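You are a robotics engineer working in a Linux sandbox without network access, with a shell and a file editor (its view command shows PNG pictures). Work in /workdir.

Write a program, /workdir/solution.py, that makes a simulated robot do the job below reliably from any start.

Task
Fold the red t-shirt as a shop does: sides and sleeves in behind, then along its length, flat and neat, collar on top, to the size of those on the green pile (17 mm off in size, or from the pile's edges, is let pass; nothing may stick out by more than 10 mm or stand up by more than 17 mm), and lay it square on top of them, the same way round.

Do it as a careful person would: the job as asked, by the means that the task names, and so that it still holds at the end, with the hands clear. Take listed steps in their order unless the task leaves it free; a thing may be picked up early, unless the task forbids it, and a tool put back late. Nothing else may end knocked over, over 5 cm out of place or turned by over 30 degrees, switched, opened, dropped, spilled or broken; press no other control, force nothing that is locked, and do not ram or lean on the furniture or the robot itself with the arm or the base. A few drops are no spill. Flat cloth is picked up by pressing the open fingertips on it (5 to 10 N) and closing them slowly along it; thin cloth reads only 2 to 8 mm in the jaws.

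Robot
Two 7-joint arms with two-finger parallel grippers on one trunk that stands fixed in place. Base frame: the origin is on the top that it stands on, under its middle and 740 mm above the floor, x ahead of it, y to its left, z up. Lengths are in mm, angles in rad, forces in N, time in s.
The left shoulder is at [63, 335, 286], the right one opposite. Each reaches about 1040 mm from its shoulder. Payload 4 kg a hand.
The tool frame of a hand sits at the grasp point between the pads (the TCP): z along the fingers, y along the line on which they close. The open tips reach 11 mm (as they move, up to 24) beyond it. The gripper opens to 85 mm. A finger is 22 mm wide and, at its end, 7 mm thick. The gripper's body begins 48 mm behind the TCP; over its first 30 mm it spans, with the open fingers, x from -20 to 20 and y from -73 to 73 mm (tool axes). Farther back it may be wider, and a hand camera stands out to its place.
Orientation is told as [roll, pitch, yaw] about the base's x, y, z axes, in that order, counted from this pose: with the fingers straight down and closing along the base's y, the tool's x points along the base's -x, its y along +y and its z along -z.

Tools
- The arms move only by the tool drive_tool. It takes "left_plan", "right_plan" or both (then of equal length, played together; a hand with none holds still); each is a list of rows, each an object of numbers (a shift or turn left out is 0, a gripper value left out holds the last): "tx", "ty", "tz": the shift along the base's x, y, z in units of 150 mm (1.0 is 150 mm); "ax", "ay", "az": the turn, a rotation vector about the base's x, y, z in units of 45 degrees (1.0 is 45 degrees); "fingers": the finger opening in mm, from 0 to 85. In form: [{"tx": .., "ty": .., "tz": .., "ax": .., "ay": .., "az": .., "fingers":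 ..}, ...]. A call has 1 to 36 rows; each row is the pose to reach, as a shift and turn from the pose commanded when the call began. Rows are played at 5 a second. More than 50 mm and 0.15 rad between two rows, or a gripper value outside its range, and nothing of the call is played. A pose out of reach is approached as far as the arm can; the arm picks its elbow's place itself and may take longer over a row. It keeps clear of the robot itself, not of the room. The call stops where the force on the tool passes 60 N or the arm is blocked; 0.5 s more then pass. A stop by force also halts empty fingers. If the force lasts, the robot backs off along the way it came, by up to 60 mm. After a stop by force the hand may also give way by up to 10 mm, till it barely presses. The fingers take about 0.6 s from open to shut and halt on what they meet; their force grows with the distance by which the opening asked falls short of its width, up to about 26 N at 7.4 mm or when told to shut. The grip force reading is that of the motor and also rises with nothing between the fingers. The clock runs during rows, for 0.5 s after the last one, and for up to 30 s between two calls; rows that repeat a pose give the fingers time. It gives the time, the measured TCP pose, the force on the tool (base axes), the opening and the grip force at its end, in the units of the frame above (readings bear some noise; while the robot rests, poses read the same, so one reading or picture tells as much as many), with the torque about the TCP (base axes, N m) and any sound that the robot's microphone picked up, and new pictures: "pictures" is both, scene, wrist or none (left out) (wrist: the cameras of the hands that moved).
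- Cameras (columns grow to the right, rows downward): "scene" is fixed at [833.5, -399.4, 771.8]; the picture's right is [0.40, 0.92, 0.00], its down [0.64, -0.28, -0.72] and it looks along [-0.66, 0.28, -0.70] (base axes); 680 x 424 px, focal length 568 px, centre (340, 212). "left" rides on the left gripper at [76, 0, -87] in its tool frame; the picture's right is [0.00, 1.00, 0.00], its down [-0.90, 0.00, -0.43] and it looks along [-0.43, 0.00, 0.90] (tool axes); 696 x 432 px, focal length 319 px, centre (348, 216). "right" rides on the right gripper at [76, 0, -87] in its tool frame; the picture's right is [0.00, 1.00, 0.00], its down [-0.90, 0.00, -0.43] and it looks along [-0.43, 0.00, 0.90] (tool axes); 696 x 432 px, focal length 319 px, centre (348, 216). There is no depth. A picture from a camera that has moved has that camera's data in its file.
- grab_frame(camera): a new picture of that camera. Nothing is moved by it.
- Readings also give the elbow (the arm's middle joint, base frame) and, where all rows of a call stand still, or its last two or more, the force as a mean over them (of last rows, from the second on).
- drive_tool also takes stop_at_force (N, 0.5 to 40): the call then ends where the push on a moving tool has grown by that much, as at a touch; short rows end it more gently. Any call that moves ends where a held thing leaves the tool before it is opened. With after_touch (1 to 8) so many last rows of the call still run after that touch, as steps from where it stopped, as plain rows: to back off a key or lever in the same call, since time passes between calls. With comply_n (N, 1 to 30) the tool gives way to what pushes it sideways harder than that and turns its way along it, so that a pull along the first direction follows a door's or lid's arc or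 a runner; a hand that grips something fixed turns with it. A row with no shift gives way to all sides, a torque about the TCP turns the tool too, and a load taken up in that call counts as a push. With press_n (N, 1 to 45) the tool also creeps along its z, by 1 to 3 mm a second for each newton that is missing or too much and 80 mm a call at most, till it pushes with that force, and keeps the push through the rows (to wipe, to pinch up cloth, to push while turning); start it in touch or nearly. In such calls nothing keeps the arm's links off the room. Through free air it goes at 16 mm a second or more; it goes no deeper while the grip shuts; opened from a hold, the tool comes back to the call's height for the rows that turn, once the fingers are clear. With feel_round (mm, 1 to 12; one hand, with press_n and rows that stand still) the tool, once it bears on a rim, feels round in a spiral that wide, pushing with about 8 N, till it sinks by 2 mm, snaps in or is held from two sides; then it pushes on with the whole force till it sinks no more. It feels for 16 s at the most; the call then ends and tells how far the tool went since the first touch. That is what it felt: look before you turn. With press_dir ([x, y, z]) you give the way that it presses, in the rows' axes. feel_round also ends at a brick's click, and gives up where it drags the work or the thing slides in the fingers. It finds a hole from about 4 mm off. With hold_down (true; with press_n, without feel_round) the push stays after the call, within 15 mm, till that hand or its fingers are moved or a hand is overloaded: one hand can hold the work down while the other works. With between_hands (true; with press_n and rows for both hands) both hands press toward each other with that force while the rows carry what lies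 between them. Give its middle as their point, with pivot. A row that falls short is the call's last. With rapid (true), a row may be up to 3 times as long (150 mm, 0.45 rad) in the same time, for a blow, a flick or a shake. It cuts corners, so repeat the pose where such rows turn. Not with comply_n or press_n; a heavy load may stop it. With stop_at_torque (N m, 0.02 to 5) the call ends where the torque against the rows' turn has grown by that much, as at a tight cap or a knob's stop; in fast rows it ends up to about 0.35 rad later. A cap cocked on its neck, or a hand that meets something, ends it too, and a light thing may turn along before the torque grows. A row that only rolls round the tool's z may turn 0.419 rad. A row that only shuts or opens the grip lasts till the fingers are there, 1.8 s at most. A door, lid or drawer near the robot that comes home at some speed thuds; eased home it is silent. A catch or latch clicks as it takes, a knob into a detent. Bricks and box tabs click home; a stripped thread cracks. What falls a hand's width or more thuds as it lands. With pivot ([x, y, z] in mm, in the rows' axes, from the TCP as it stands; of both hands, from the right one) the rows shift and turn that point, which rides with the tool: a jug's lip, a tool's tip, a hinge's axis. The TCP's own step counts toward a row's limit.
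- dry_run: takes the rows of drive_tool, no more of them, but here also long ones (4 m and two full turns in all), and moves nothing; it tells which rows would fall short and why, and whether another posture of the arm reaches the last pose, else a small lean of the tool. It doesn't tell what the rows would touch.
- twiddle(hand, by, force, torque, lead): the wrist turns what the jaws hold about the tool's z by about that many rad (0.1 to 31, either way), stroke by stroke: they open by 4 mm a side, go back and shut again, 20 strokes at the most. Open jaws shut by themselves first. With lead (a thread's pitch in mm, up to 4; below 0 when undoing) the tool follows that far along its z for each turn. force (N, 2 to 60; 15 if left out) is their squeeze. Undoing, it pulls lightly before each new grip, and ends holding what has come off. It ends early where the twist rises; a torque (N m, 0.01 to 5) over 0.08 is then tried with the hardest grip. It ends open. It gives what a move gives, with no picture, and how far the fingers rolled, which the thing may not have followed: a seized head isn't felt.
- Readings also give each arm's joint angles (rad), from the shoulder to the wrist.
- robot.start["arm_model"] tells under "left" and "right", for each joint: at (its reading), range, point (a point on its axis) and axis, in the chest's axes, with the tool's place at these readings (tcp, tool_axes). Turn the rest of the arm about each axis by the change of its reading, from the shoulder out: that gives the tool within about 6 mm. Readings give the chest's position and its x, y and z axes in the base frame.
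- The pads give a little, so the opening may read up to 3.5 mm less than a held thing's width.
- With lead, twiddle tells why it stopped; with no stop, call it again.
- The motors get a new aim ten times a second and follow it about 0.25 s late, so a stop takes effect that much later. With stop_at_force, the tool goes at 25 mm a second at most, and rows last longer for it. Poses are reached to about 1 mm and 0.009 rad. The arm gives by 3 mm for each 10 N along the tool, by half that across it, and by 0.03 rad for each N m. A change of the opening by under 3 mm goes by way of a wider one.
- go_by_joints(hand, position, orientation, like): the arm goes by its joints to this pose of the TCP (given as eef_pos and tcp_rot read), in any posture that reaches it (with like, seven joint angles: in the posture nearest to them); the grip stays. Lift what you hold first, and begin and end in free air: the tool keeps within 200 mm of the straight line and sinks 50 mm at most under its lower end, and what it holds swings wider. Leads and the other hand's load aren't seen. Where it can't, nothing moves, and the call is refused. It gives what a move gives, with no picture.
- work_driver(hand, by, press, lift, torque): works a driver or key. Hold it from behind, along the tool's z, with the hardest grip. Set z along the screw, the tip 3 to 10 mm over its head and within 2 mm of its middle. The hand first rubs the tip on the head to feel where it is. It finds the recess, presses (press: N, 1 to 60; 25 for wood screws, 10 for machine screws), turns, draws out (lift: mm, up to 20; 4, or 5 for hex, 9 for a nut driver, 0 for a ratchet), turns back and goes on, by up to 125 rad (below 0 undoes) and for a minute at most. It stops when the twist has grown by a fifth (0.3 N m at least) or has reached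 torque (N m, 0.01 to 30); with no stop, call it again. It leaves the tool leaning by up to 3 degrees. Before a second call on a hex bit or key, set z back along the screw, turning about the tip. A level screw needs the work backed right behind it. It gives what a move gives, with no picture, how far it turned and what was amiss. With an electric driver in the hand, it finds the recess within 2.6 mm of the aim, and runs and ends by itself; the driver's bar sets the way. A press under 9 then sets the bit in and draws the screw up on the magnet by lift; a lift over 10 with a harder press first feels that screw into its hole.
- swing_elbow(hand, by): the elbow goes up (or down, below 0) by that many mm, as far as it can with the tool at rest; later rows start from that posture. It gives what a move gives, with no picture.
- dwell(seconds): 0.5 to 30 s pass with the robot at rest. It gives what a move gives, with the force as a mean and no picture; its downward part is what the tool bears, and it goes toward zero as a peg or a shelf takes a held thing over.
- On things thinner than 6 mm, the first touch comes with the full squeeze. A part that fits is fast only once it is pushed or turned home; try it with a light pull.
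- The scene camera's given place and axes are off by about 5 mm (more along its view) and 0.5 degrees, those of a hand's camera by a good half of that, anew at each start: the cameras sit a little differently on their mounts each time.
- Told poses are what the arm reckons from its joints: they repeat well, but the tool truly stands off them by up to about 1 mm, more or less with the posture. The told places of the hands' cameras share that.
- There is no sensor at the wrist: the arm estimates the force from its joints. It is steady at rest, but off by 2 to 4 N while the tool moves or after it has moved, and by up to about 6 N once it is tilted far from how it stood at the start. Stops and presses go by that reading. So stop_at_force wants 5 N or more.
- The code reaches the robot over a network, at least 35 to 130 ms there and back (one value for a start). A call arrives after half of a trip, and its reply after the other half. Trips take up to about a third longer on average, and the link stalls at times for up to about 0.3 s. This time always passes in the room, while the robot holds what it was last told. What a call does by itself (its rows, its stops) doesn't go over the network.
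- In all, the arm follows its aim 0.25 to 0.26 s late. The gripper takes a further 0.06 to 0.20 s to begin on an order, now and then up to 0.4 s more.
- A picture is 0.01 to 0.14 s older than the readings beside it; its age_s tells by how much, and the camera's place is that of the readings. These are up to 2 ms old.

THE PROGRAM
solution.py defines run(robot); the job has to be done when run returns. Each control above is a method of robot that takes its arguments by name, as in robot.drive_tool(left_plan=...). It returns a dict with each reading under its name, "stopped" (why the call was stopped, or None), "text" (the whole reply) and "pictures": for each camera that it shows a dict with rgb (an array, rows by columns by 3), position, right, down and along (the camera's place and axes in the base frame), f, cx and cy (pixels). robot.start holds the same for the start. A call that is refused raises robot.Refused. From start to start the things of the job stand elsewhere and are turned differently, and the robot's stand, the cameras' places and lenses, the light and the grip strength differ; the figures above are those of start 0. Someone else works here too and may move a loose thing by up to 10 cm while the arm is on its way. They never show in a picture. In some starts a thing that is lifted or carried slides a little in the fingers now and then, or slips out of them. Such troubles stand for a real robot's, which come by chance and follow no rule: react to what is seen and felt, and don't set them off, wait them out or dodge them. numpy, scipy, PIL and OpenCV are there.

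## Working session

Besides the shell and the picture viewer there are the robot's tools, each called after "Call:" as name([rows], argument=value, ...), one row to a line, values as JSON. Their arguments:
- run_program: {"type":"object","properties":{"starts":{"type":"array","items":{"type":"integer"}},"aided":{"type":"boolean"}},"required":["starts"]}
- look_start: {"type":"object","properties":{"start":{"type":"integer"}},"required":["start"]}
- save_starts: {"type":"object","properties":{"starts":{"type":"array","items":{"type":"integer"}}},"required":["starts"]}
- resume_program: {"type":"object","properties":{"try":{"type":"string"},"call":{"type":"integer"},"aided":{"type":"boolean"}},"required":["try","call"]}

Start 0 reads:
time: 0.0
left_eef_pos: [456.8, 53.7, 365.1]
left_tcp_rot: [0.0, 0.0, 0.0]
left_force: [0.0, 0.0, 0.0]
left_ft_torque: [0.0, 0.0, 0.0]
left_width: 85.3
left_finger_force: 0.0
left_joint angles: [0.52, 0.421, -0.145, 1.141, 0.059, 1.583, 2.489]
left_elbow: [211.1, 249.9, 670.0]
right_eef_pos: [510.0, -487.7, 303.4]
right_tcp_rot: [-0.002, -0.002, 0.0]
right_force: [0.0, 0.0, 0.0]
right_ft_torque: [0.0, 0.0, 0.0]
right_width: 85.3
right_finger_force: 0.2
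right_joint angles: [0.237, 0.52, 0.97, 1.374, -0.424, 1.463, -2.429]
right_elbow: [269.2, -287.8, 649.0]
chest position: [0.1, 0.0, 285.6]
chest axes: [[1.0, -0.0002, 0.0], [0.0002, 1.0, 0.0], [0.0, 0.0, 1.0]]
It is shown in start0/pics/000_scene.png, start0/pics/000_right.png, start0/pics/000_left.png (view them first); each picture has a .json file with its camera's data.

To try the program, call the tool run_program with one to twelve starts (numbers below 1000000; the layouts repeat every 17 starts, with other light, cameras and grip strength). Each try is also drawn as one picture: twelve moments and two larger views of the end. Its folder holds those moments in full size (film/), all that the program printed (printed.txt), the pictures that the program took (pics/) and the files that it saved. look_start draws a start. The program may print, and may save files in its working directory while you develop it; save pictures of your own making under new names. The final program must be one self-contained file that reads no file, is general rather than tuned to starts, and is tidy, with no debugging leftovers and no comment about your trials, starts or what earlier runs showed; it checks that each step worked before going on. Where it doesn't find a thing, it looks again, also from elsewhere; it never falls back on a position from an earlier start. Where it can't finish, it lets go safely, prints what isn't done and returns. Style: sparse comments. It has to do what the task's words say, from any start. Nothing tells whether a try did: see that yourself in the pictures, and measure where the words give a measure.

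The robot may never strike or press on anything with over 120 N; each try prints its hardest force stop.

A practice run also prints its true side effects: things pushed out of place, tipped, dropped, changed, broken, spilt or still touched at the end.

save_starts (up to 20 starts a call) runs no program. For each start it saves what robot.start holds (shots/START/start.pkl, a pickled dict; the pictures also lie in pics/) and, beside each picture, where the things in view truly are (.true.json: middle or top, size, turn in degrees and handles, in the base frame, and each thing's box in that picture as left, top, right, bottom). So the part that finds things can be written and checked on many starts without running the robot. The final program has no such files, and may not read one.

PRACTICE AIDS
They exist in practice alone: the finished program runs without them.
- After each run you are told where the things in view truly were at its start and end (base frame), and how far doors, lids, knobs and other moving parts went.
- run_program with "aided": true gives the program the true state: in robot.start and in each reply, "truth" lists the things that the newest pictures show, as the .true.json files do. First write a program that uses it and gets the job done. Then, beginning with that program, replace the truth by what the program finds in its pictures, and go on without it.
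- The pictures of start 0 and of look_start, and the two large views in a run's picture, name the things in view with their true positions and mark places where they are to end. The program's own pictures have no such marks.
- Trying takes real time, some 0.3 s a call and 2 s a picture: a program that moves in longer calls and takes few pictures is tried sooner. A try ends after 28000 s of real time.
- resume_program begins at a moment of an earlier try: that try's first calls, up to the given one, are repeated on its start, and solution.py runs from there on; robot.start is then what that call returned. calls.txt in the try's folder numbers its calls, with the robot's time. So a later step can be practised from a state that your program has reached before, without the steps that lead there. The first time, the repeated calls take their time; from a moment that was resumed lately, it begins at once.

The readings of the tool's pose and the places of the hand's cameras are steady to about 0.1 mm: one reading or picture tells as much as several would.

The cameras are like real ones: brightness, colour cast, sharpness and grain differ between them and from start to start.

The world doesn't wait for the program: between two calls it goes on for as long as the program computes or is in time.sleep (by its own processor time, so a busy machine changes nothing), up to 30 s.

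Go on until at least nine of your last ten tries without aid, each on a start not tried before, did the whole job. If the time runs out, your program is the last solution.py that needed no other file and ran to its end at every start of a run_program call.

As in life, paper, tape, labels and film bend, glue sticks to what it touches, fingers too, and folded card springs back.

```bash
cd /workdir; ls -laR . | head -50; nproc; free -g; python3 --version; cat start0/pics/*.json
```

```text
.:
total 16
drwxr-xr-x  4 agent agent 4096 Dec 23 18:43 .
drwxr-xr-x 22 root  root  4096 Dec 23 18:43 ..
drwxr-xr-x  2 agent agent 4096 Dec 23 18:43 pics
drwxr-xr-x  3 agent agent 4096 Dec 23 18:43 start0

./pics:
total 8
drwxr-xr-x 2 agent agent 4096 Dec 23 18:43 .
drwxr-xr-x 4 agent agent 4096 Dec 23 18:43 ..

./start0:
total 12
drwxr-xr-x 3 agent agent 4096 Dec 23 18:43 .
drwxr-xr-x 4 agent agent 4096 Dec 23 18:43 ..
drwxr-xr-x 2 agent agent 4096 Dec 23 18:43 pics

./start0/pics:
total 1132
drwxr-xr-x 2 agent agent   4096 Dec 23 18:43 .
drwxr-xr-x 3 agent agent   4096 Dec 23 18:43 ..
-rw-r--r-- 1 agent agent    191 Jan  1  1970 000_left.json
-rw-r--r-- 1 agent agent 405393 Jan  1  1970 000_left.png
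-rw-r--r-- 1 agent agent    195 Jan  1  1970 000_right.json
-rw-r--r-- 1 agent agent 371052 Jan  1  1970 000_right.png
-rw-r--r-- 1 agent agent    193 Jan  1  1970 000_scene.json
-rw-r--r-- 1 agent agent 358056 Jan  1  1970 000_scene.png
2
               total        used        free      shared  buff/cache   available
Mem:               3           0           3           0           0           3
Swap:              0           0           0
Python 3.13.15
{"position": [379.9, 54.6, 452.5], "right": [-0.0012, 1.0, 0.0002], "down": [0.9024, 0.0011, 0.4308], "along": [0.4308, 0.0006, -0.9024], "f": 318.8, "cx": 348.0, "cy": 216.0, "age_s": 0.023}{"position": [434.7, -487.2, 389.6], "right": [-0.0009, 1.0, -0.0012], "down": [0.9017, 0.0013, 0.4322], "along": [0.4322, -0.0007, -0.9017], "f": 318.8, "cx": 348.0, "cy": 216.0, "age_s": 0.052}{"position": [833.5, -399.4, 771.8], "right": [0.3955, 0.9184, 0.0], "down": [0.6384, -0.275, -0.7189], "along": [-0.6603, 0.2844, -0.6951], "f": 568.1, "cx": 340.0, "cy": 212.0, "age_s": 0.03}
```

View /workdir/start0/pics/000_scene.png

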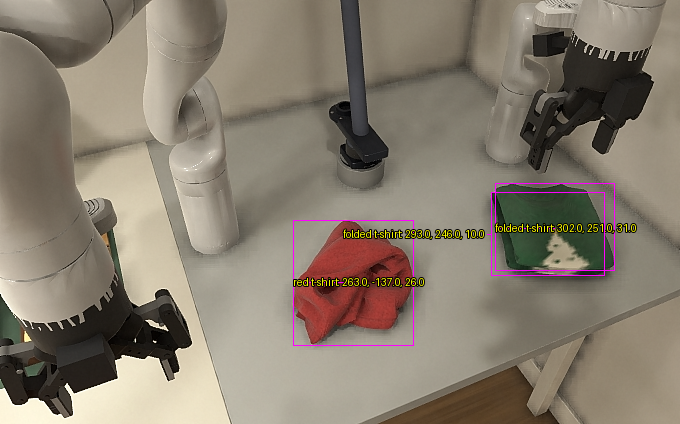

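View /workdir/start0/pics/000_right.png

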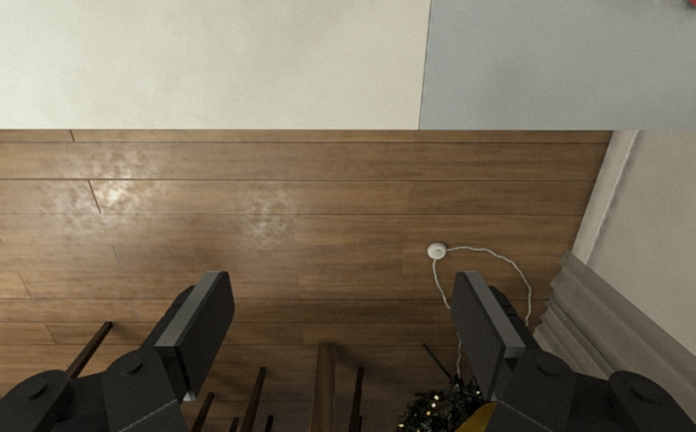

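View /workdir/start0/pics/000_left.png

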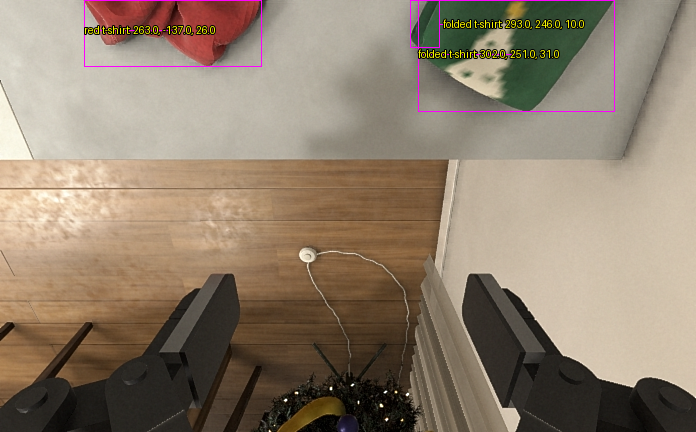

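Call:
save_starts(starts=[0,1,2,3,4,5,6,7,8,9,10,11,12,13,14,15,16])

```text
shots/0: start.pkl, pics/000_scene.true.json, pics/000_right.true.json, pics/000_left.true.json
shots/1: start.pkl, pics/000_scene.true.json, pics/000_right.true.json, pics/000_left.true.json
shots/2: start.pkl, pics/000_scene.true.json, pics/000_right.true.json, pics/000_left.true.json
shots/3: start.pkl, pics/000_scene.true.json, pics/000_right.true.json, pics/000_left.true.json
shots/4: start.pkl, pics/000_scene.true.json, pics/000_right.true.json, pics/000_left.true.json
shots/5: start.pkl, pics/000_scene.true.json, pics/000_right.true.json, pics/000_left.true.json
shots/6: start.pkl, pics/000_scene.true.json, pics/000_right.true.json, pics/000_left.true.json
shots/7: start.pkl, pics/000_scene.true.json, pics/000_right.true.json, pics/000_left.true.json
shots/8: start.pkl, pics/000_scene.true.json, pics/000_right.true.json, pics/000_left.true.json
shots/9: start.pkl, pics/000_scene.true.json, pics/000_right.true.json, pics/000_left.true.json
shots/10: start.pkl, pics/000_scene.true.json, pics/000_right.true.json, pics/000_left.true.json
shots/11: start.pkl, pics/000_scene.true.json, pics/000_right.true.json, pics/000_left.true.json
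shots/12: start.pkl, pics/000_scene.true.json, pics/000_right.true.json, pics/000_left.true.json
shots/13: start.pkl, pics/000_scene.true.json, pics/000_right.true.json, pics/000_left.true.json
shots/14: start.pkl, pics/000_scene.true.json, pics/000_right.true.json, pics/000_left.true.json
shots/15: start.pkl, pics/000_scene.true.json, pics/000_right.true.json, pics/000_left.true.json
shots/16: start.pkl, pics/000_scene.true.json, pics/000_right.true.json, pics/000_left.true.json
```

```bash
cd /workdir; ls shots/0 shots/0/pics; cat shots/0/pics/000_scene.true.json; echo; python3 -c "
import pickle,numpy as np
d=pickle.load(open('shots/0/start.pkl','rb'))
def show(d,i=0):
    for k,v in d.items():
        if isinstance(v,dict):
            print(' '*i,k); show(v,i+2)
        elif isinstance(v,np.ndarray): print(' '*i,k,v.shape if v.size>12 else v)
        else: print(' '*i,k,v)
show(d)
"
python3 -c "
from PIL import Image
for k,rng in enumerate([range(0,9),range(9,17)]):
    W=Image.new('RGB',(680*3,424*3))
    for i,s in enumerate(rng):
        W.paste(Image.open(f'shots/{s}/pics/000_scene.png'),(680*(i%3),424*(i//3)))
    W.save(f'/tmp/m{k}.png')
"; pip list 2>/dev/null; which gcc g++ cc clang
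```

```text
shots/0:
pics
start.pkl

shots/0/pics:
000_left.json
000_left.png
000_left.true.json
000_right.json
000_right.png
000_right.true.json
000_scene.json
000_scene.png
000_scene.true.json
{"time_s": 0.0, "things": [{"name": "red t-shirt", "centre": [263.0, -137.0, 26.0], "corners": [[379.0, -125.0, 5.0], [289.0, -40.0, 31.0], [136.0, -93.0, 7.0], [276.0, -251.0, 8.0]], "top_z": 73.0, "own_corners": [[244.0, -138.0, 1.0], [298.0, -177.0, 1.0], [333.0, -201.0, 5.0], [173.0, -97.0, 1.0]], "lies_open": 0.24, "neck": [310.0, -242.0, 1.0], "box": [293, 220, 413, 345]}, {"name": "folded t-shirt", "centre": [302.0, 251.0, 31.0], "size": [189.0, 229.0, 21.0], "yaw": 65.0, "tilt": 0, "foot_top_z": [21.0, 42.0], "box": [495, 183, 614, 270]}, {"name": "folded t-shirt", "centre": [293.0, 246.0, 10.0], "size": [189.0, 229.0, 21.0], "yaw": 63.0, "tilt": 0, "foot_top_z": [-2.0, 22.0], "box": [491, 192, 604, 275]}]}
 stopped None
 text time: 0.0
left_eef_pos: [456.8, 53.7, 365.1]
left_tcp_rot: [0.0, 0.0, 0.0]
left_force: [0.0, 0.0, 0.0]
left_ft_torque: [0.0, 0.0, 0.0]
left_width: 85.3
left_finger_force: 0.0
left_joint angles: [0.52, 0.421, -0.145, 1.141, 0.059, 1.583, 2.489]
left_elbow: [211.1, 249.9, 670.0]
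right_eef_pos: [510.0, -487.7, 303.4]
right_tcp_rot: [-0.002, -0.002, 0.0]
right_force: [0.0, 0.0, 0.0]
right_ft_torque: [0.0, 0.0, 0.0]
right_width: 85.3
right_finger_force: 0.2
right_joint angles: [0.237, 0.52, 0.97, 1.374, -0.424, 1.463, -2.429]
right_elbow: [269.2, -287.8, 649.0]
chest position: [0.1, 0.0, 285.6]
chest axes: [[1.0, -0.0002, 0.0], [0.0002, 1.0, 0.0], [0.0, 0.0, 1.0]]
 time 0.0
 left_eef_pos [456.8, 53.7, 365.1]
 left_tcp_rot [0.0, 0.0, 0.0]
 left_force [0.0, 0.0, 0.0]
 left_ft_torque [0.0, 0.0, 0.0]
 left_width 85.3
 left_finger_force 0.0
 left_joint angles [0.52, 0.421, -0.145, 1.141, 0.059, 1.583, 2.489]
 left_elbow [211.1, 249.9, 670.0]
 right_eef_pos [510.0, -487.7, 303.4]
 right_tcp_rot [-0.002, -0.002, 0.0]
 right_force [0.0, 0.0, 0.0]
 right_ft_torque [0.0, 0.0, 0.0]
 right_width 85.3
 right_finger_force 0.2
 right_joint angles [0.237, 0.52, 0.97, 1.374, -0.424, 1.463, -2.429]
 right_elbow [269.2, -287.8, 649.0]
 chest position [0.1, 0.0, 285.6]
 chest axes [[1.0, -0.0002, 0.0], [0.0002, 1.0, 0.0], [0.0, 0.0, 1.0]]
 pictures
   scene
     position [ 833.5 -399.4  771.8]
     right [0.3955 0.9184 0.    ]
     down [ 0.6384 -0.275  -0.7189]
     along [-0.6603  0.2844 -0.6951]
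     f 568.1
     cx 340.0
     cy 212.0
     age_s 0.03
     rgb (424, 680, 3)
   right
     position [ 434.7 -487.2  389.6]
     right [-9.0e-04  1.0e+00 -1.2e-03]
     down [0.9017 0.0013 0.4322]
     along [ 4.322e-01 -7.000e-04 -9.017e-01]
     f 318.8
     cx 348.0
     cy 216.0
     age_s 0.052
     rgb (432, 696, 3)
   left
     position [379.9  54.6 452.5]
     right [-1.2e-03  1.0e+00  2.0e-04]
     down [0.9024 0.0011 0.4308]
     along [ 4.308e-01  6.000e-04 -9.024e-01]
     f 318.8
     cx 348.0
     cy 216.0
     age_s 0.023
     rgb (432, 696, 3)
 arm_model
   left
     at [0.51993, 0.4201, -0.14539, 1.14232, 0.05917, 1.58284, 2.48971]
     range [[-3.05433, 3.05433], [-2.19911, 2.19911], [-3.05433, 3.05433], [0.03491, 2.53073], [-3.05433, 3.05433], [-2.04204, 2.04204], [-3.05433, 3.05433]]
     point [[60.0, 330.0, -128.3], [62.7, 334.7, 0.0], [140.3, 297.6, 192.1], [210.9, 249.9, 384.6], [372.7, 118.3, 387.5], [456.8, 53.9, 388.8], [456.7, 53.8, 221.3]]
     axis [[0.0, 0.0, -1.0], [0.4968, 0.8679, 0.0], [0.354, -0.2027, 0.913], [0.6064, 0.793, -0.0591], [0.7947, -0.6069, 0.0122], [0.6069, 0.7948, 0.0001], [0.0002, -0.0001, -1.0]]
     slides [False, False, False, False, False, False, False]
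     tcp [456.7, 53.7, 79.3]
     tool_axes [[-1.0, 0.0002, -0.0002], [0.0002, 1.0, -0.0001], [0.0002, -0.0001, -1.0]]
   right
     at [0.23771, 0.51924, 0.96988, 1.37427, -0.42429, 1.46259, -2.4295]
     range [[-3.05433, 3.05433], [-2.19911, 2.19911], [-3.05433, 3.05433], [0.03491, 2.53073], [-3.05433, 3.05433], [-2.04204, 2.04204], [-3.05433, 3.05433]]
     point [[60.0, -330.0, -128.3], [61.3, -335.2, 0.0], [164.2, -316.8, 182.7], [269.3, -287.7, 362.7], [429.7, -418.6, 338.1], [509.5, -487.3, 326.9], [510.0, -487.4, 159.4]]
     axis [[0.0, 0.0, 1.0], [-0.2355, 0.9719, 0.0], [-0.4823, -0.1169, -0.8682], [0.5628, 0.7182, -0.4093], [-0.7526, 0.65, 0.1057], [0.6537, 0.7568, 0.0001], [-0.0017, 0.0014, 1.0]]
     slides [False, False, False, False, False, False, False]
     tcp [510.2, -487.6, 17.4]
     tool_axes [[-1.0, 0.0003, -0.0017], [0.0003, 1.0, -0.0014], [0.0017, -0.0014, -1.0]]which: no gcc in (/usr/local/sbin:/usr/local/bin:/usr/sbin:/usr/bin:/sbin:/bin)
which: no g++ in (/usr/local/sbin:/usr/local/bin:/usr/sbin:/usr/bin:/sbin:/bin)
which: no cc in (/usr/local/sbin:/usr/local/bin:/usr/sbin:/usr/bin:/sbin:/bin)
which: no clang in (/usr/local/sbin:/usr/local/bin:/usr/sbin:/usr/bin:/sbin:/bin)
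```

View /tmp/m0.png

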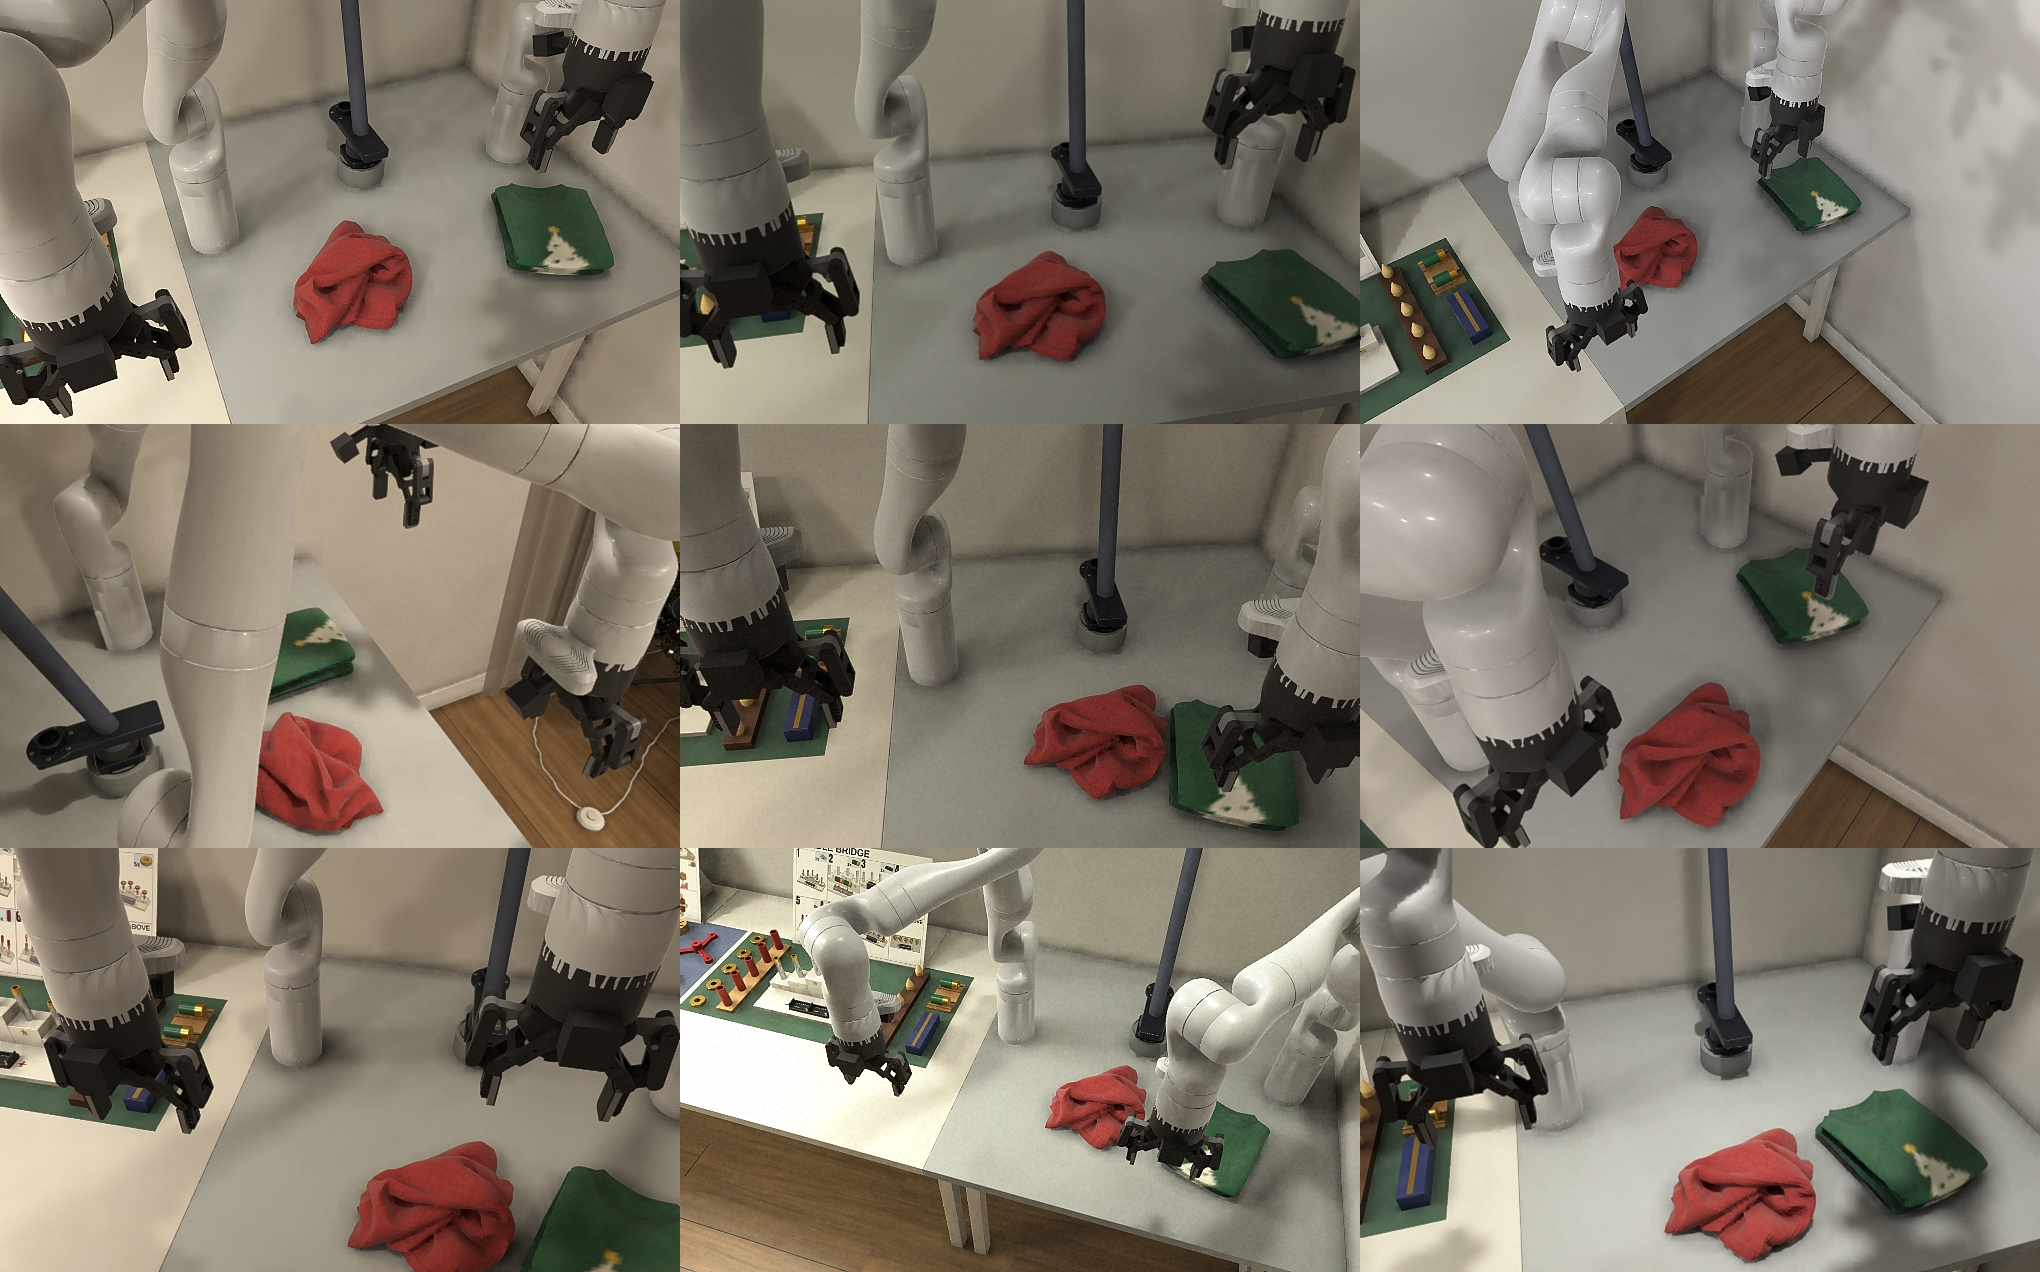

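View /tmp/m1.png

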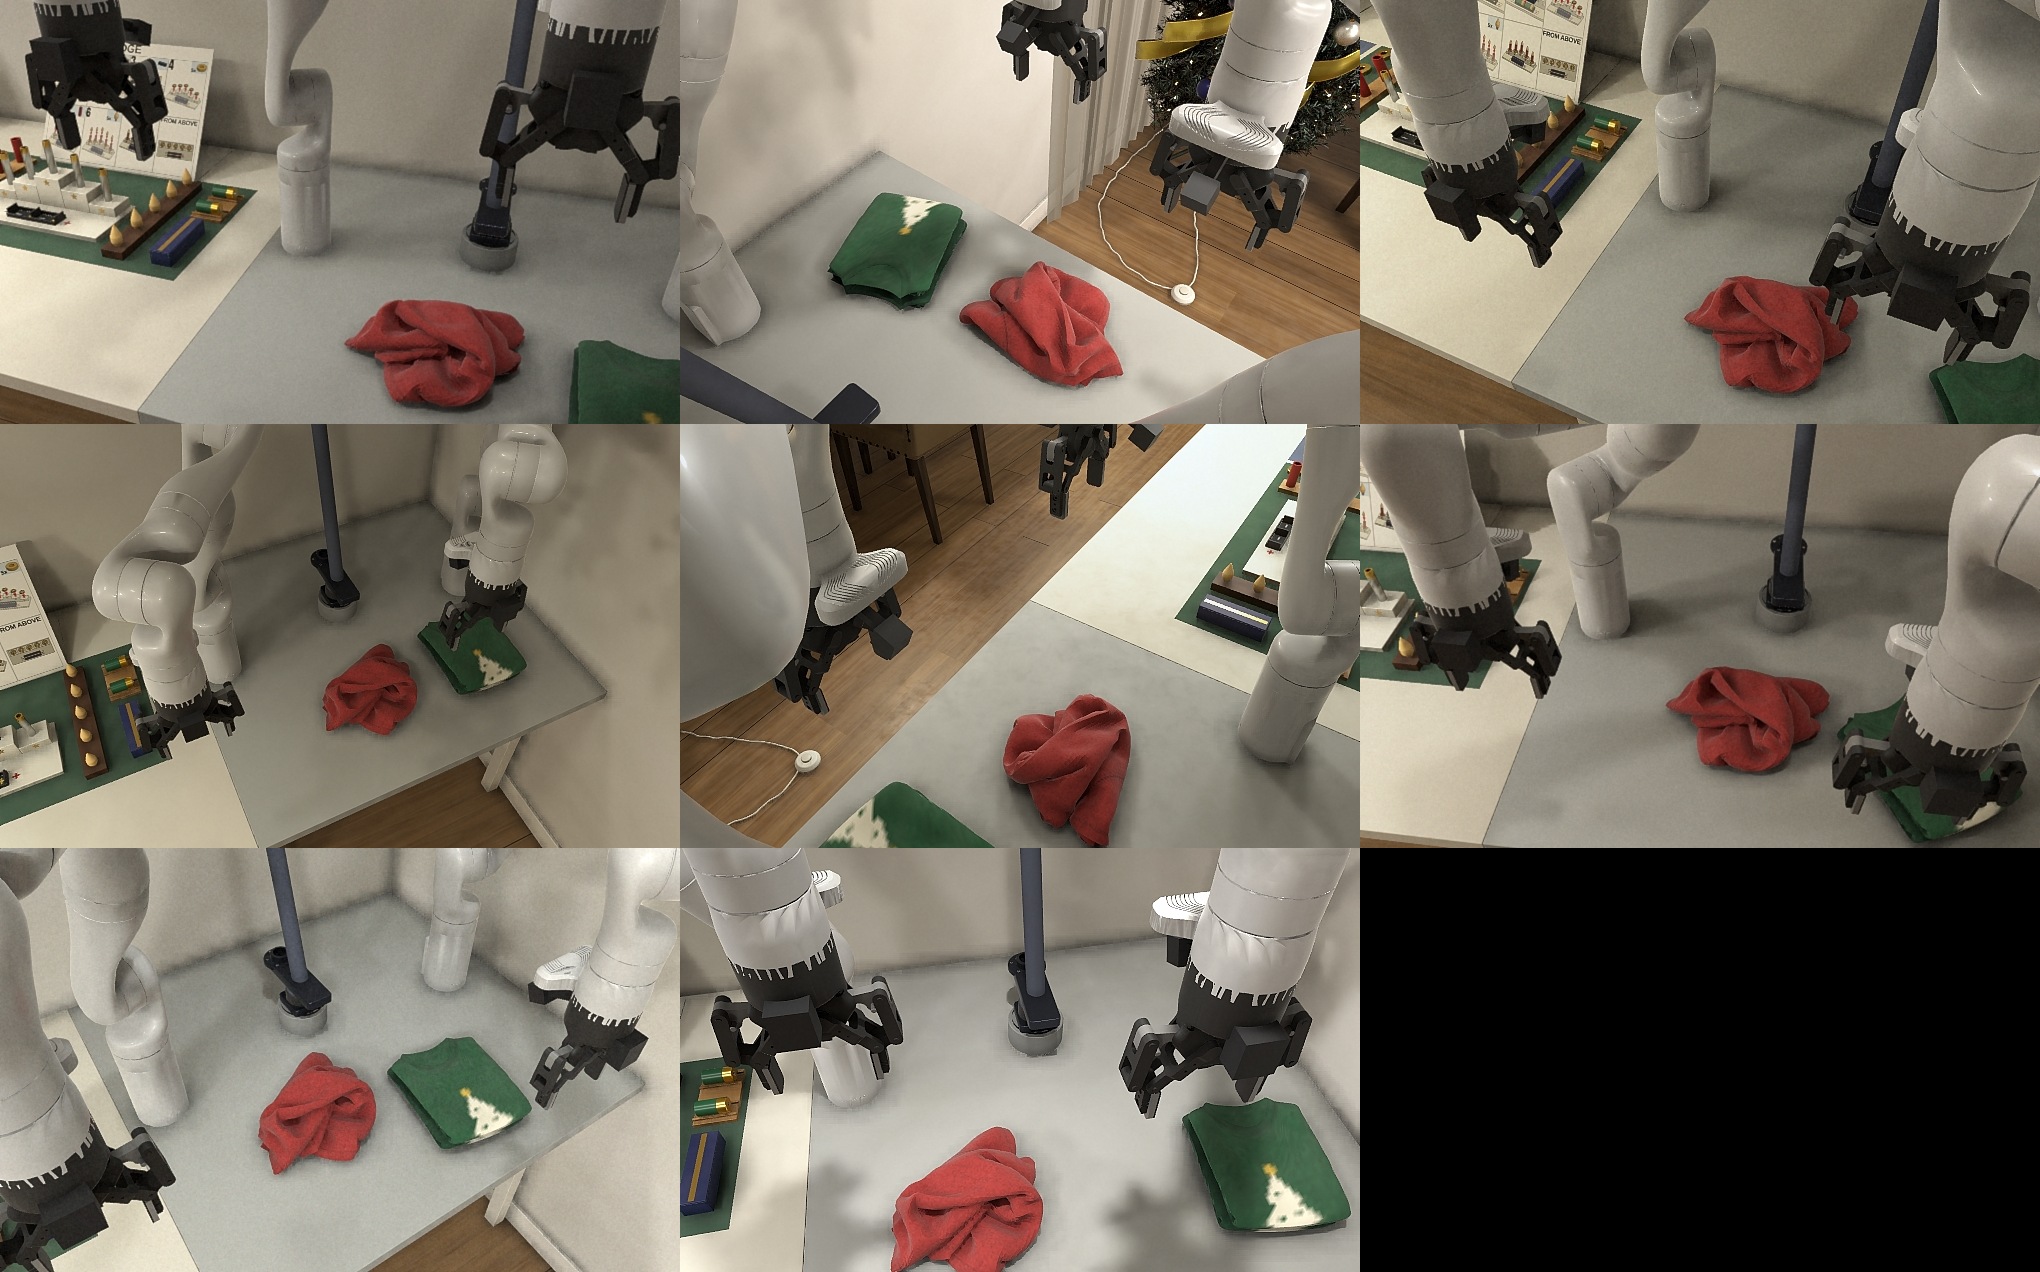

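```bash
cd /workdir; python3 -c "
import json,pickle,numpy as np
for s in range(17):
    d=pickle.load(open(f'shots/{s}/start.pkl','rb'))
    t=json.load(open(f'shots/{s}/pics/000_scene.true.json'))
    print('==',s,'cam',d['pictures']['scene']['position'],d['pictures']['scene']['f'],'L',d['left_eef_pos'],d['left_tcp_rot'],'R',d['right_eef_pos'],d['right_tcp_rot'],'chest',d['chest position'],d['chest axes'][0], 'f',d['pictures']['left']['f'],d['pictures']['right']['f'])
    for th in t['things']:
        if 'shirt' in th['name']:
            th.pop('box'); th.pop('corners',None); print('   ',th)
        else: print('   ',th['name'],th.get('centre'),th.get('size'))
" | cut -c1-330 | head -150; python3 -c "
import numpy, scipy, cv2, PIL; print(numpy.__version__, scipy.__version__, cv2.__version__, PIL.__version__)
import pkgutil; print([m.name for m in pkgutil.iter_modules() if 'site-packages' in str(m.module_finder)])"
```

```text
== 0 cam [ 833.5 -399.4  771.8] 568.1 L [456.8, 53.7, 365.1] [0.0, 0.0, 0.0] R [510.0, -487.7, 303.4] [-0.002, -0.002, 0.0] chest [0.1, 0.0, 285.6] [1.0, -0.0002, 0.0] f 318.8 318.8
    {'name': 'red t-shirt', 'centre': [263.0, -137.0, 26.0], 'top_z': 73.0, 'own_corners': [[244.0, -138.0, 1.0], [298.0, -177.0, 1.0], [333.0, -201.0, 5.0], [173.0, -97.0, 1.0]], 'lies_open': 0.24, 'neck': [310.0, -242.0, 1.0]}
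    {'name': 'folded t-shirt', 'centre': [302.0, 251.0, 31.0], 'size': [189.0, 229.0, 21.0], 'yaw': 65.0, 'tilt': 0, 'foot_top_z': [21.0, 42.0]}
    {'name': 'folded t-shirt', 'centre': [293.0, 246.0, 10.0], 'size': [189.0, 229.0, 21.0], 'yaw': 63.0, 'tilt': 0, 'foot_top_z': [-2.0, 22.0]}
== 1 cam [ 954.7 -294.9  653. ] 582.5 L [455.2, 66.6, 365.1] [0.0, 0.0, 0.0] R [544.8, -436.2, 264.6] [0.0, -0.002, 0.0] chest [-0.0, 0.0, 285.8] [1.0, -0.0002, 0.0] f 318.8 318.8
    {'name': 'red t-shirt', 'centre': [262.0, -129.0, 26.0], 'top_z': 73.0, 'own_corners': [[243.0, -129.0, 1.0], [296.0, -170.0, 1.0], [330.0, -195.0, 5.0], [173.0, -86.0, 1.0]], 'lies_open': 0.24, 'neck': [306.0, -235.0, 1.0]}
    {'name': 'folded t-shirt', 'centre': [326.0, 261.0, 31.0], 'size': [189.0, 229.0, 21.0], 'yaw': 100.0, 'tilt': 0, 'foot_top_z': [21.0, 42.0]}
    {'name': 'folded t-shirt', 'centre': [315.0, 249.0, 10.0], 'size': [189.0, 229.0, 21.0], 'yaw': 98.0, 'tilt': 0, 'foot_top_z': [-2.0, 22.0]}
== 2 cam [ 973.9 -609.8 1031.2] 582.5 L [460.0, -6.6, 365.5] [-0.002, -0.002, 0.0] R [536.7, -432.7, 287.7] [0.0, -0.002, 0.0] chest [0.1, -0.1, 285.8] [1.0, -0.0002, 0.0] f 318.8 318.8
    {'name': 'red t-shirt', 'centre': [228.0, -146.0, 26.0], 'top_z': 73.0, 'own_corners': [[209.0, -142.0, 1.0], [251.0, -194.0, 1.0], [277.0, -227.0, 5.0], [152.0, -82.0, 1.0]], 'lies_open': 0.24, 'neck': [244.0, -260.0, 1.0]}
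== 3 cam [  71.3 -650.6  772.8] 582.5 L [459.8, -0.3, 364.9] [0.0, 0.0, 0.0] R [473.4, -378.5, 260.0] [0.0, -0.002, 0.0] chest [0.1, 0.0, 285.8] [1.0, -0.0002, 0.0] f 318.8 318.8
    {'name': 'red t-shirt', 'centre': [243.0, -129.0, 26.0], 'top_z': 73.0, 'own_corners': [[224.0, -130.0, 1.0], [278.0, -169.0, 1.0], [313.0, -193.0, 5.0], [153.0, -89.0, 1.0]], 'lies_open': 0.24, 'neck': [290.0, -234.0, 1.0]}
    {'name': 'folded t-shirt', 'centre': [326.0, 131.0, 31.0], 'size': [189.0, 229.0, 21.0], 'yaw': 91.0, 'tilt': 0, 'foot_top_z': [21.0, 42.0]}
    {'name': 'folded t-shirt', 'centre': [316.0, 127.0, 10.0], 'size': [189.0, 229.0, 21.0], 'yaw': 89.0, 'tilt': 0, 'foot_top_z': [-2.0, 22.0]}
== 4 cam [ 847.8 -238.9  777.5] 582.5 L [542.8, 29.0, 305.6] [0.0, 0.0, 0.0] R [473.0, -430.5, 361.2] [0.0, -0.002, 0.0] chest [0.0, -0.1, 285.7] [1.0, -0.0002, 0.0] f 318.8 318.8
    {'name': 'red t-shirt', 'centre': [257.0, -45.0, 26.0], 'top_z': 73.0, 'own_corners': [[240.0, -37.0, 1.0], [272.0, -96.0, 1.0], [292.0, -133.0, 5.0], [194.0, 31.0, 1.0]], 'lies_open': 0.24, 'neck': [253.0, -160.0, 1.0]}
    {'name': 'folded t-shirt', 'centre': [328.0, 141.0, 31.0], 'size': [189.0, 229.0, 21.0], 'yaw': 73.0, 'tilt': 0, 'foot_top_z': [21.0, 42.0]}
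    {'name': 'folded t-shirt', 'centre': [319.0, 139.0, 10.0], 'size': [189.0, 229.0, 21.0], 'yaw': 70.0, 'tilt': 0, 'foot_top_z': [-2.0, 22.0]}
== 5 cam [ 638.3 -492.6  794.2] 582.5 L [459.7, -11.3, 365.2] [0.0, -0.002, -0.002] R [388.5, -380.1, 316.9] [0.0, -0.002, 0.0] chest [0.0, 0.3, 285.8] [1.0, -0.0002, 0.0] f 318.8 318.8
    {'name': 'red t-shirt', 'centre': [342.0, -136.0, 26.0], 'top_z': 73.0, 'own_corners': [[328.0, -123.0, 1.0], [336.0, -190.0, 1.0], [342.0, -231.0, 5.0], [310.0, -43.0, 1.0]], 'lies_open': 0.24, 'neck': [297.0, -242.0, 1.0]}
== 6 cam [816.7 -91.  723.6] 582.5 L [459.8, 8.9, 365.5] [-0.002, -0.002, 0.0] R [484.1, -360.8, 290.9] [-0.002, -0.002, 0.002] chest [0.0, 0.1, 285.6] [1.0, -0.0002, 0.0] f 318.8 318.8
    {'name': 'red t-shirt', 'centre': [349.0, -46.0, 26.0], 'top_z': 73.0, 'own_corners': [[330.0, -45.0, 1.0], [380.0, -90.0, 1.0], [412.0, -117.0, 5.0], [264.0, 4.0, 1.0]], 'lies_open': 0.24, 'neck': [384.0, -155.0, 1.0]}
    {'name': 'folded t-shirt', 'centre': [375.0, 181.0, 31.0], 'size': [189.0, 229.0, 21.0], 'yaw': 66.0, 'tilt': 0, 'foot_top_z': [21.0, 42.0]}
    {'name': 'folded t-shirt', 'centre': [366.0, 176.0, 10.0], 'size': [189.0, 229.0, 21.0], 'yaw': 63.0, 'tilt': 0, 'foot_top_z': [-2.0, 22.0]}
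    battery cover [197.0, -550.0, 16.0] [124.0, 40.0, 31.0]
== 7 cam [1043.6  -17.4 1076.6] 582.5 L [540.4, 56.1, 306.6] [-0.002, 0.002, 0.0] R [501.5, -457.1, 271.3] [-0.002, -0.001, -0.002] chest [-0.1, 0.0, 285.7] [1.0, -0.0002, 0.0] f 318.8 318.8
    {'name': 'red t-shirt', 'centre': [233.0, -70.0, 26.0], 'top_z': 73.0, 'own_corners': [[214.0, -71.0, 1.0], [268.0, -110.0, 1.0], [303.0, -134.0, 5.0], [143.0, -30.0, 1.0]], 'lies_open': 0.24, 'neck': [280.0, -175.0, 1.0]}
    {'name': 'folded t-shirt', 'centre': [268.0, 183.0, 31.0], 'size': [189.0, 229.0, 21.0], 'yaw': 74.0, 'tilt': 0, 'foot_top_z': [21.0, 42.0]}
    {'name': 'folded t-shirt', 'centre': [258.0, 182.0, 10.0], 'size': [189.0, 229.0, 21.0], 'yaw': 71.0, 'tilt': 0, 'foot_top_z': [-2.0, 22.0]}
    battery cover [147.0, -550.0, 16.0] [124.0, 40.0, 31.0]
== 8 cam [ 835.6 -275.6  720.8] 582.5 L [456.1, 57.7, 365.2] [0.0, 0.0, 0.0] R [384.5, -384.1, 302.8] [0.0, 0.0, 0.0] chest [-0.1, 0.0, 285.8] [1.0, -0.0002, 0.0] f 318.8 318.8
    {'name': 'red t-shirt', 'centre': [317.0, -62.0, 26.0], 'top_z': 73.0, 'own_corners': [[300.0, -54.0, 1.0], [331.0, -113.0, 1.0], [352.0, -150.0, 5.0], [255.0, 15.0, 1.0]], 'lies_open': 0.24, 'neck': [313.0, -177.0, 1.0]}
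    {'name': 'folded t-shirt', 'centre': [303.0, 195.0, 31.0], 'size': [189.0, 229.0, 21.0], 'yaw': 104.0, 'tilt': 0, 'foot_top_z': [21.0, 42.0]}
    battery cover [147.0, -550.0, 16.0] [124.0, 40.0, 31.0]
    {'name': 'folded t-shirt', 'centre': [293.0, 182.0, 10.0], 'size': [189.0, 229.0, 21.0], 'yaw': 101.0, 'tilt': 0, 'foot_top_z': [-2.0, 22.0]}
== 9 cam [921.4   2.4 595.2] 582.5 L [456.1, 57.4, 365.6] [0.0, -0.002, 0.0] R [449.5, -405.2, 352.5] [0.0, 0.0, 0.0] chest [-0.0, 0.1, 285.7] [1.0, 0.0, 0.0] f 318.8 318.8
    {'name': 'red t-shirt', 'centre': [282.0, -39.0, 26.0], 'top_z': 73.0, 'own_corners': [[265.0, -30.0, 1.0], [291.0, -92.0, 1.0], [308.0, -130.0, 5.0], [226.0, 42.0, 1.0]], 'lies_open': 0.24, 'neck': [267.0, -153.0, 1.0]}
    {'name': 'folded t-shirt', 'centre': [324.0, 226.0, 31.0], 'size': [189.0, 229.0, 21.0], 'yaw': 85.0, 'tilt': 0, 'foot_top_z': [21.0, 42.0]}
    {'name': 'folded t-shirt', 'centre': [314.0, 228.0, 10.0], 'size': [189.0, 229.0, 21.0], 'yaw': 82.0, 'tilt': 0, 'foot_top_z': [-2.0, 22.0]}
== 10 cam [-101.5 -379.9  800.5] 582.5 L [459.6, -8.0, 365.1] [0.0, 0.0, 0.0] R [366.7, -278.2, 349.8] [0.0, 0.0, -0.002] chest [0.3, 0.0, 285.7] [1.0, -0.0002, 0.0] f 318.8 318.8
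    {'name': 'red t-shirt', 'centre': [345.0, -89.0, 26.0], 'top_z': 73.0, 'own_corners': [[330.0, -78.0, 1.0], [347.0, -142.0, 1.0], [359.0, -183.0, 5.0], [301.0, 0.0, 1.0]], 'lies_open': 0.24, 'neck': [315.0, -200.0, 1.0]}
    {'name': 'folded t-shirt', 'centre': [322.0, 205.0, 31.0], 'size': [189.0, 229.0, 21.0], 'yaw': 110.0, 'tilt': 0, 'foot_top_z': [21.0, 42.0]}
    {'name': 'folded t-shirt', 'centre': [313.0, 195.0, 10.0], 'size': [189.0, 229.0, 21.0], 'yaw': 108.0, 'tilt': 0, 'foot_top_z': [-2.0, 22.0]}
== 11 cam [752.2  -2.5 776.4] 582.5 L [457.6, 43.3, 365.3] [-0.002, -0.002, -0.002] R [459.4, -360.3, 281.5] [0.0, 0.0, 0.0] chest [-0.0, -0.1, 285.8] [1.0, -0.0002, 0.0] f 318.8 318.8
    {'name': 'red t-shirt', 'centre': [273.0, -79.0, 26.0], 'top_z': 73.0, 'own_corners': [[256.0, -71.0, 1.0], [288.0, -130.0, 1.0], [308.0, -167.0, 5.0], [210.0, -3.0, 1.0]], 'lies_open': 0.24, 'neck': [270.0, -194.0, 1.0]}
    {'name': 'folded t-shirt', 'centre': [301.0, 268.0, 31.0], 'size': [189.0, 229.0, 21.0], 'yaw': 117.0, 'tilt': 0, 'foot_top_z': [21.0, 42.0]}
    {'name': 'folded t-shirt', 'centre': [295.0, 263.0, 10.0], 'size': [189.0, 229.0, 21.0], 'yaw': 115.0, 'tilt': 0, 'foot_top_z': [-2.0, 22.0]}
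    battery cover [147.0, -550.0, 16.0] [124.0, 40.0, 31.0]
== 12 cam [ 927.  -440.4 1101.8] 582.5 L [458.1, 36.8, 365.4] [0.0, 0.0, 0.0] R [439.3, -437.5, 341.0] [-0.002, -0.002, 0.0] chest [-0.0, 0.1, 285.8] [1.0, -0.0002, 0.0] f 318.8 318.8
    {'name': 'red t-shirt', 'centre': [273.0, -43.0, 26.0], 'top_z': 73.0, 'own_corners': [[255.0, -38.0, 1.0], [292.0, -93.0, 1.0], [316.0, -128.0, 5.0], [202.0, 26.0, 1.0]], 'lies_open': 0.24, 'neck': [281.0, -158.0, 1.0]}
    {'name': 'folded t-shirt', 'centre': [273.0, 222.0, 31.0], 'size': [189.0, 229.0, 21.0], 'yaw': 90.0, 'tilt': 0, 'foot_top_z': [21.0, 42.0]}
    {'name': 'folded t-shirt', 'centre': [263.0, 220.0, 10.0], 'size': [189.0, 229.0, 21.0], 'yaw': 87.0, 'tilt': 0, 'foot_top_z': [-2.0, 22.0]}
    battery cover [147.0, -550.0, 16.0] [124.0, 40.0, 31.0]
== 13 cam [ 73.5 314.1 746.4] 582.5 L [450.8, 89.6, 299.1] [0.0, 0.0, 0.0] R [381.3, -256.9, 365.0] [0.002, 0.0, 0.0] chest [0.0, 0.1, 285.9] [1.0, 0.0, 0.0] f 318.8 318.8
    {'name': 'red t-shirt', 'centre': [287.0, -117.0, 26.0], 'top_z': 73.0, 'own_corners': [[269.0, -112.0, 1.0], [306.0, -167.0, 1.0], [330.0, -202.0, 5.0], [217.0, -47.0, 1.0]], 'lies_open': 0.24, 'neck': [293.0, -232.0, 1.0]}
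    {'name': 'folded t-shirt', 'centre': [377.0, 149.0, 31.0], 'size': [189.0, 229.0, 21.0], 'yaw': 85.0, 'tilt': 0, 'foot_top_z': [21.0, 42.0]}
2.3.5 1.16.1 4.12.0 12.3.0
['OpenGL', 'PIL', 'absl', 'etils', 'fsspec', 'glfw', 'importlib_resources', 'mujoco', 'numpy', 'scipy', 'typing_extensions', 'zipp']Traceback (most recent call last):
  File "<string>", line 9, in <module>
    th.pop('box'); th.pop('corners',None); print('   ',th)
    ~~~~~~^^^^^^^
KeyError: 'box'
```

Call:
look_start(start=7)

```text
time: 0.0
left_eef_pos: [540.4, 56.1, 306.6]
left_tcp_rot: [-0.002, 0.002, 0.0]
left_force: [0.0, 0.0, 0.0]
left_ft_torque: [0.0, 0.0, 0.0]
left_width: 85.2
left_finger_force: 0.0
left_joint angles: [0.323, 0.641, -0.412, 1.005, 0.239, 1.539, 2.473]
left_elbow: [298.1, 256.1, 625.1]
right_eef_pos: [501.5, -457.1, 271.3]
right_tcp_rot: [-0.002, -0.001, -0.002]
right_force: [0.0, 0.0, 0.0]
right_ft_torque: [0.0, 0.0, 0.0]
right_width: 85.2
right_finger_force: 0.1
right_joint angles: [0.302, 0.485, 0.916, 1.511, -0.389, 1.337, -2.496]
right_elbow: [253.9, -278.0, 656.0]
chest position: [-0.1, 0.0, 285.7]
chest axes: [[1.0, -0.0002, 0.0], [0.0002, 1.0, 0.0], [0.0, 0.0, 1.0]]
pictures: runs/002_start7/pics/000_scene.png, runs/002_start7/pics/000_right.png, runs/002_start7/pics/000_left.png
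```

View /workdir/runs/002_start7/pics/000_scene.png

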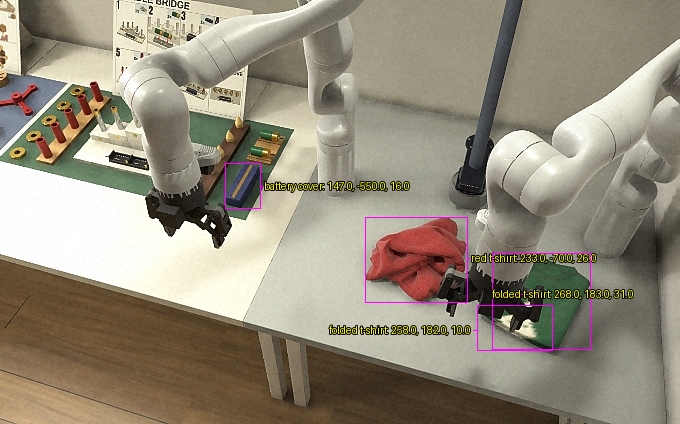

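```bash
cd /workdir; python3 -c "
import json,pickle,numpy as np
for s in range(17):
    d=pickle.load(open(f'shots/{s}/start.pkl','rb'))
    seen={}
    for c in ['scene','left','right']:
        t=json.load(open(f'shots/{s}/pics/000_{c}.true.json'))
        for th in t['things']:
            seen[(th['name'],str(th.get('centre')))]=th
    r=[th for th in seen.values() if th['name']=='red t-shirt'][0]
    c=np.array(r['centre']); n=np.array(r['neck']); o=np.array(r['own_corners'])
    a=np.degrees(np.arctan2(*(n-o[3])[1::-1]))
    print(s,c,'ang %.1f'%a, 'len %.1f'%np.linalg.norm((n-o[3])[:2]),[ (th['centre'],th['yaw']) for th in seen.values() if th['name']=='folded t-shirt'], [ (th['name'],th['centre']) for th in seen.values() if 'shirt' not in th['name']])
"; python3 -c "import mujoco; print(mujoco.__version__)"
```

```text
0 [ 263. -137.   26.] ang -46.6 len 199.5 [([302.0, 251.0, 31.0], 65.0), ([293.0, 246.0, 10.0], 63.0)] []
1 [ 262. -129.   26.] ang -48.2 len 199.7 [([326.0, 261.0, 31.0], 100.0), ([315.0, 249.0, 10.0], 98.0)] []
2 [ 228. -146.   26.] ang -62.7 len 200.4 [] []
3 [ 243. -129.   26.] ang -46.6 len 199.5 [([326.0, 131.0, 31.0], 91.0), ([316.0, 127.0, 10.0], 89.0)] []
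4 [257. -45.  26.] ang -72.8 len 199.9 [([328.0, 141.0, 31.0], 73.0), ([319.0, 139.0, 10.0], 70.0)] []
5 [ 342. -136.   26.] ang -93.7 len 199.4 [] []
6 [349. -46.  26.] ang -53.0 len 199.2 [([375.0, 181.0, 31.0], 66.0), ([366.0, 176.0, 10.0], 63.0)] [('battery cover', [197.0, -550.0, 16.0])]
7 [233. -70.  26.] ang -46.6 len 199.5 [([268.0, 183.0, 31.0], 74.0), ([258.0, 182.0, 10.0], 71.0)] [('battery cover', [147.0, -550.0, 16.0])]
8 [317. -62.  26.] ang -73.2 len 200.6 [([303.0, 195.0, 31.0], 104.0), ([293.0, 182.0, 10.0], 101.0)] [('battery cover', [147.0, -550.0, 16.0])]
9 [282. -39.  26.] ang -78.1 len 199.3 [([324.0, 226.0, 31.0], 85.0), ([314.0, 228.0, 10.0], 82.0)] []
10 [345. -89.  26.] ang -86.0 len 200.5 [([322.0, 205.0, 31.0], 110.0), ([313.0, 195.0, 10.0], 108.0)] []
11 [273. -79.  26.] ang -72.6 len 200.2 [([301.0, 268.0, 31.0], 117.0), ([295.0, 263.0, 10.0], 115.0)] [('battery cover', [147.0, -550.0, 16.0])]
12 [273. -43.  26.] ang -66.8 len 200.2 [([273.0, 222.0, 31.0], 90.0), ([263.0, 220.0, 10.0], 87.0)] [('battery cover', [147.0, -550.0, 16.0])]
13 [ 287. -117.   26.] ang -67.7 len 200.0 [([377.0, 149.0, 31.0], 85.0), ([367.0, 151.0, 10.0], 82.0)] []
14 [250. -44.  26.] ang -90.9 len 200.0 [([308.0, 216.0, 31.0], 121.0), ([302.0, 211.0, 10.0], 118.0)] []
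15 [ 226. -106.   26.] ang -57.4 len 200.6 [([329.0, 129.0, 31.0], 83.0), ([319.0, 133.0, 10.0], 80.0)] []
16 [ 324. -161.   26.] ang -55.0 len 200.3 [([345.0, 271.0, 31.0], 85.0), ([335.0, 274.0, 10.0], 82.0)] []
3.10.0
```

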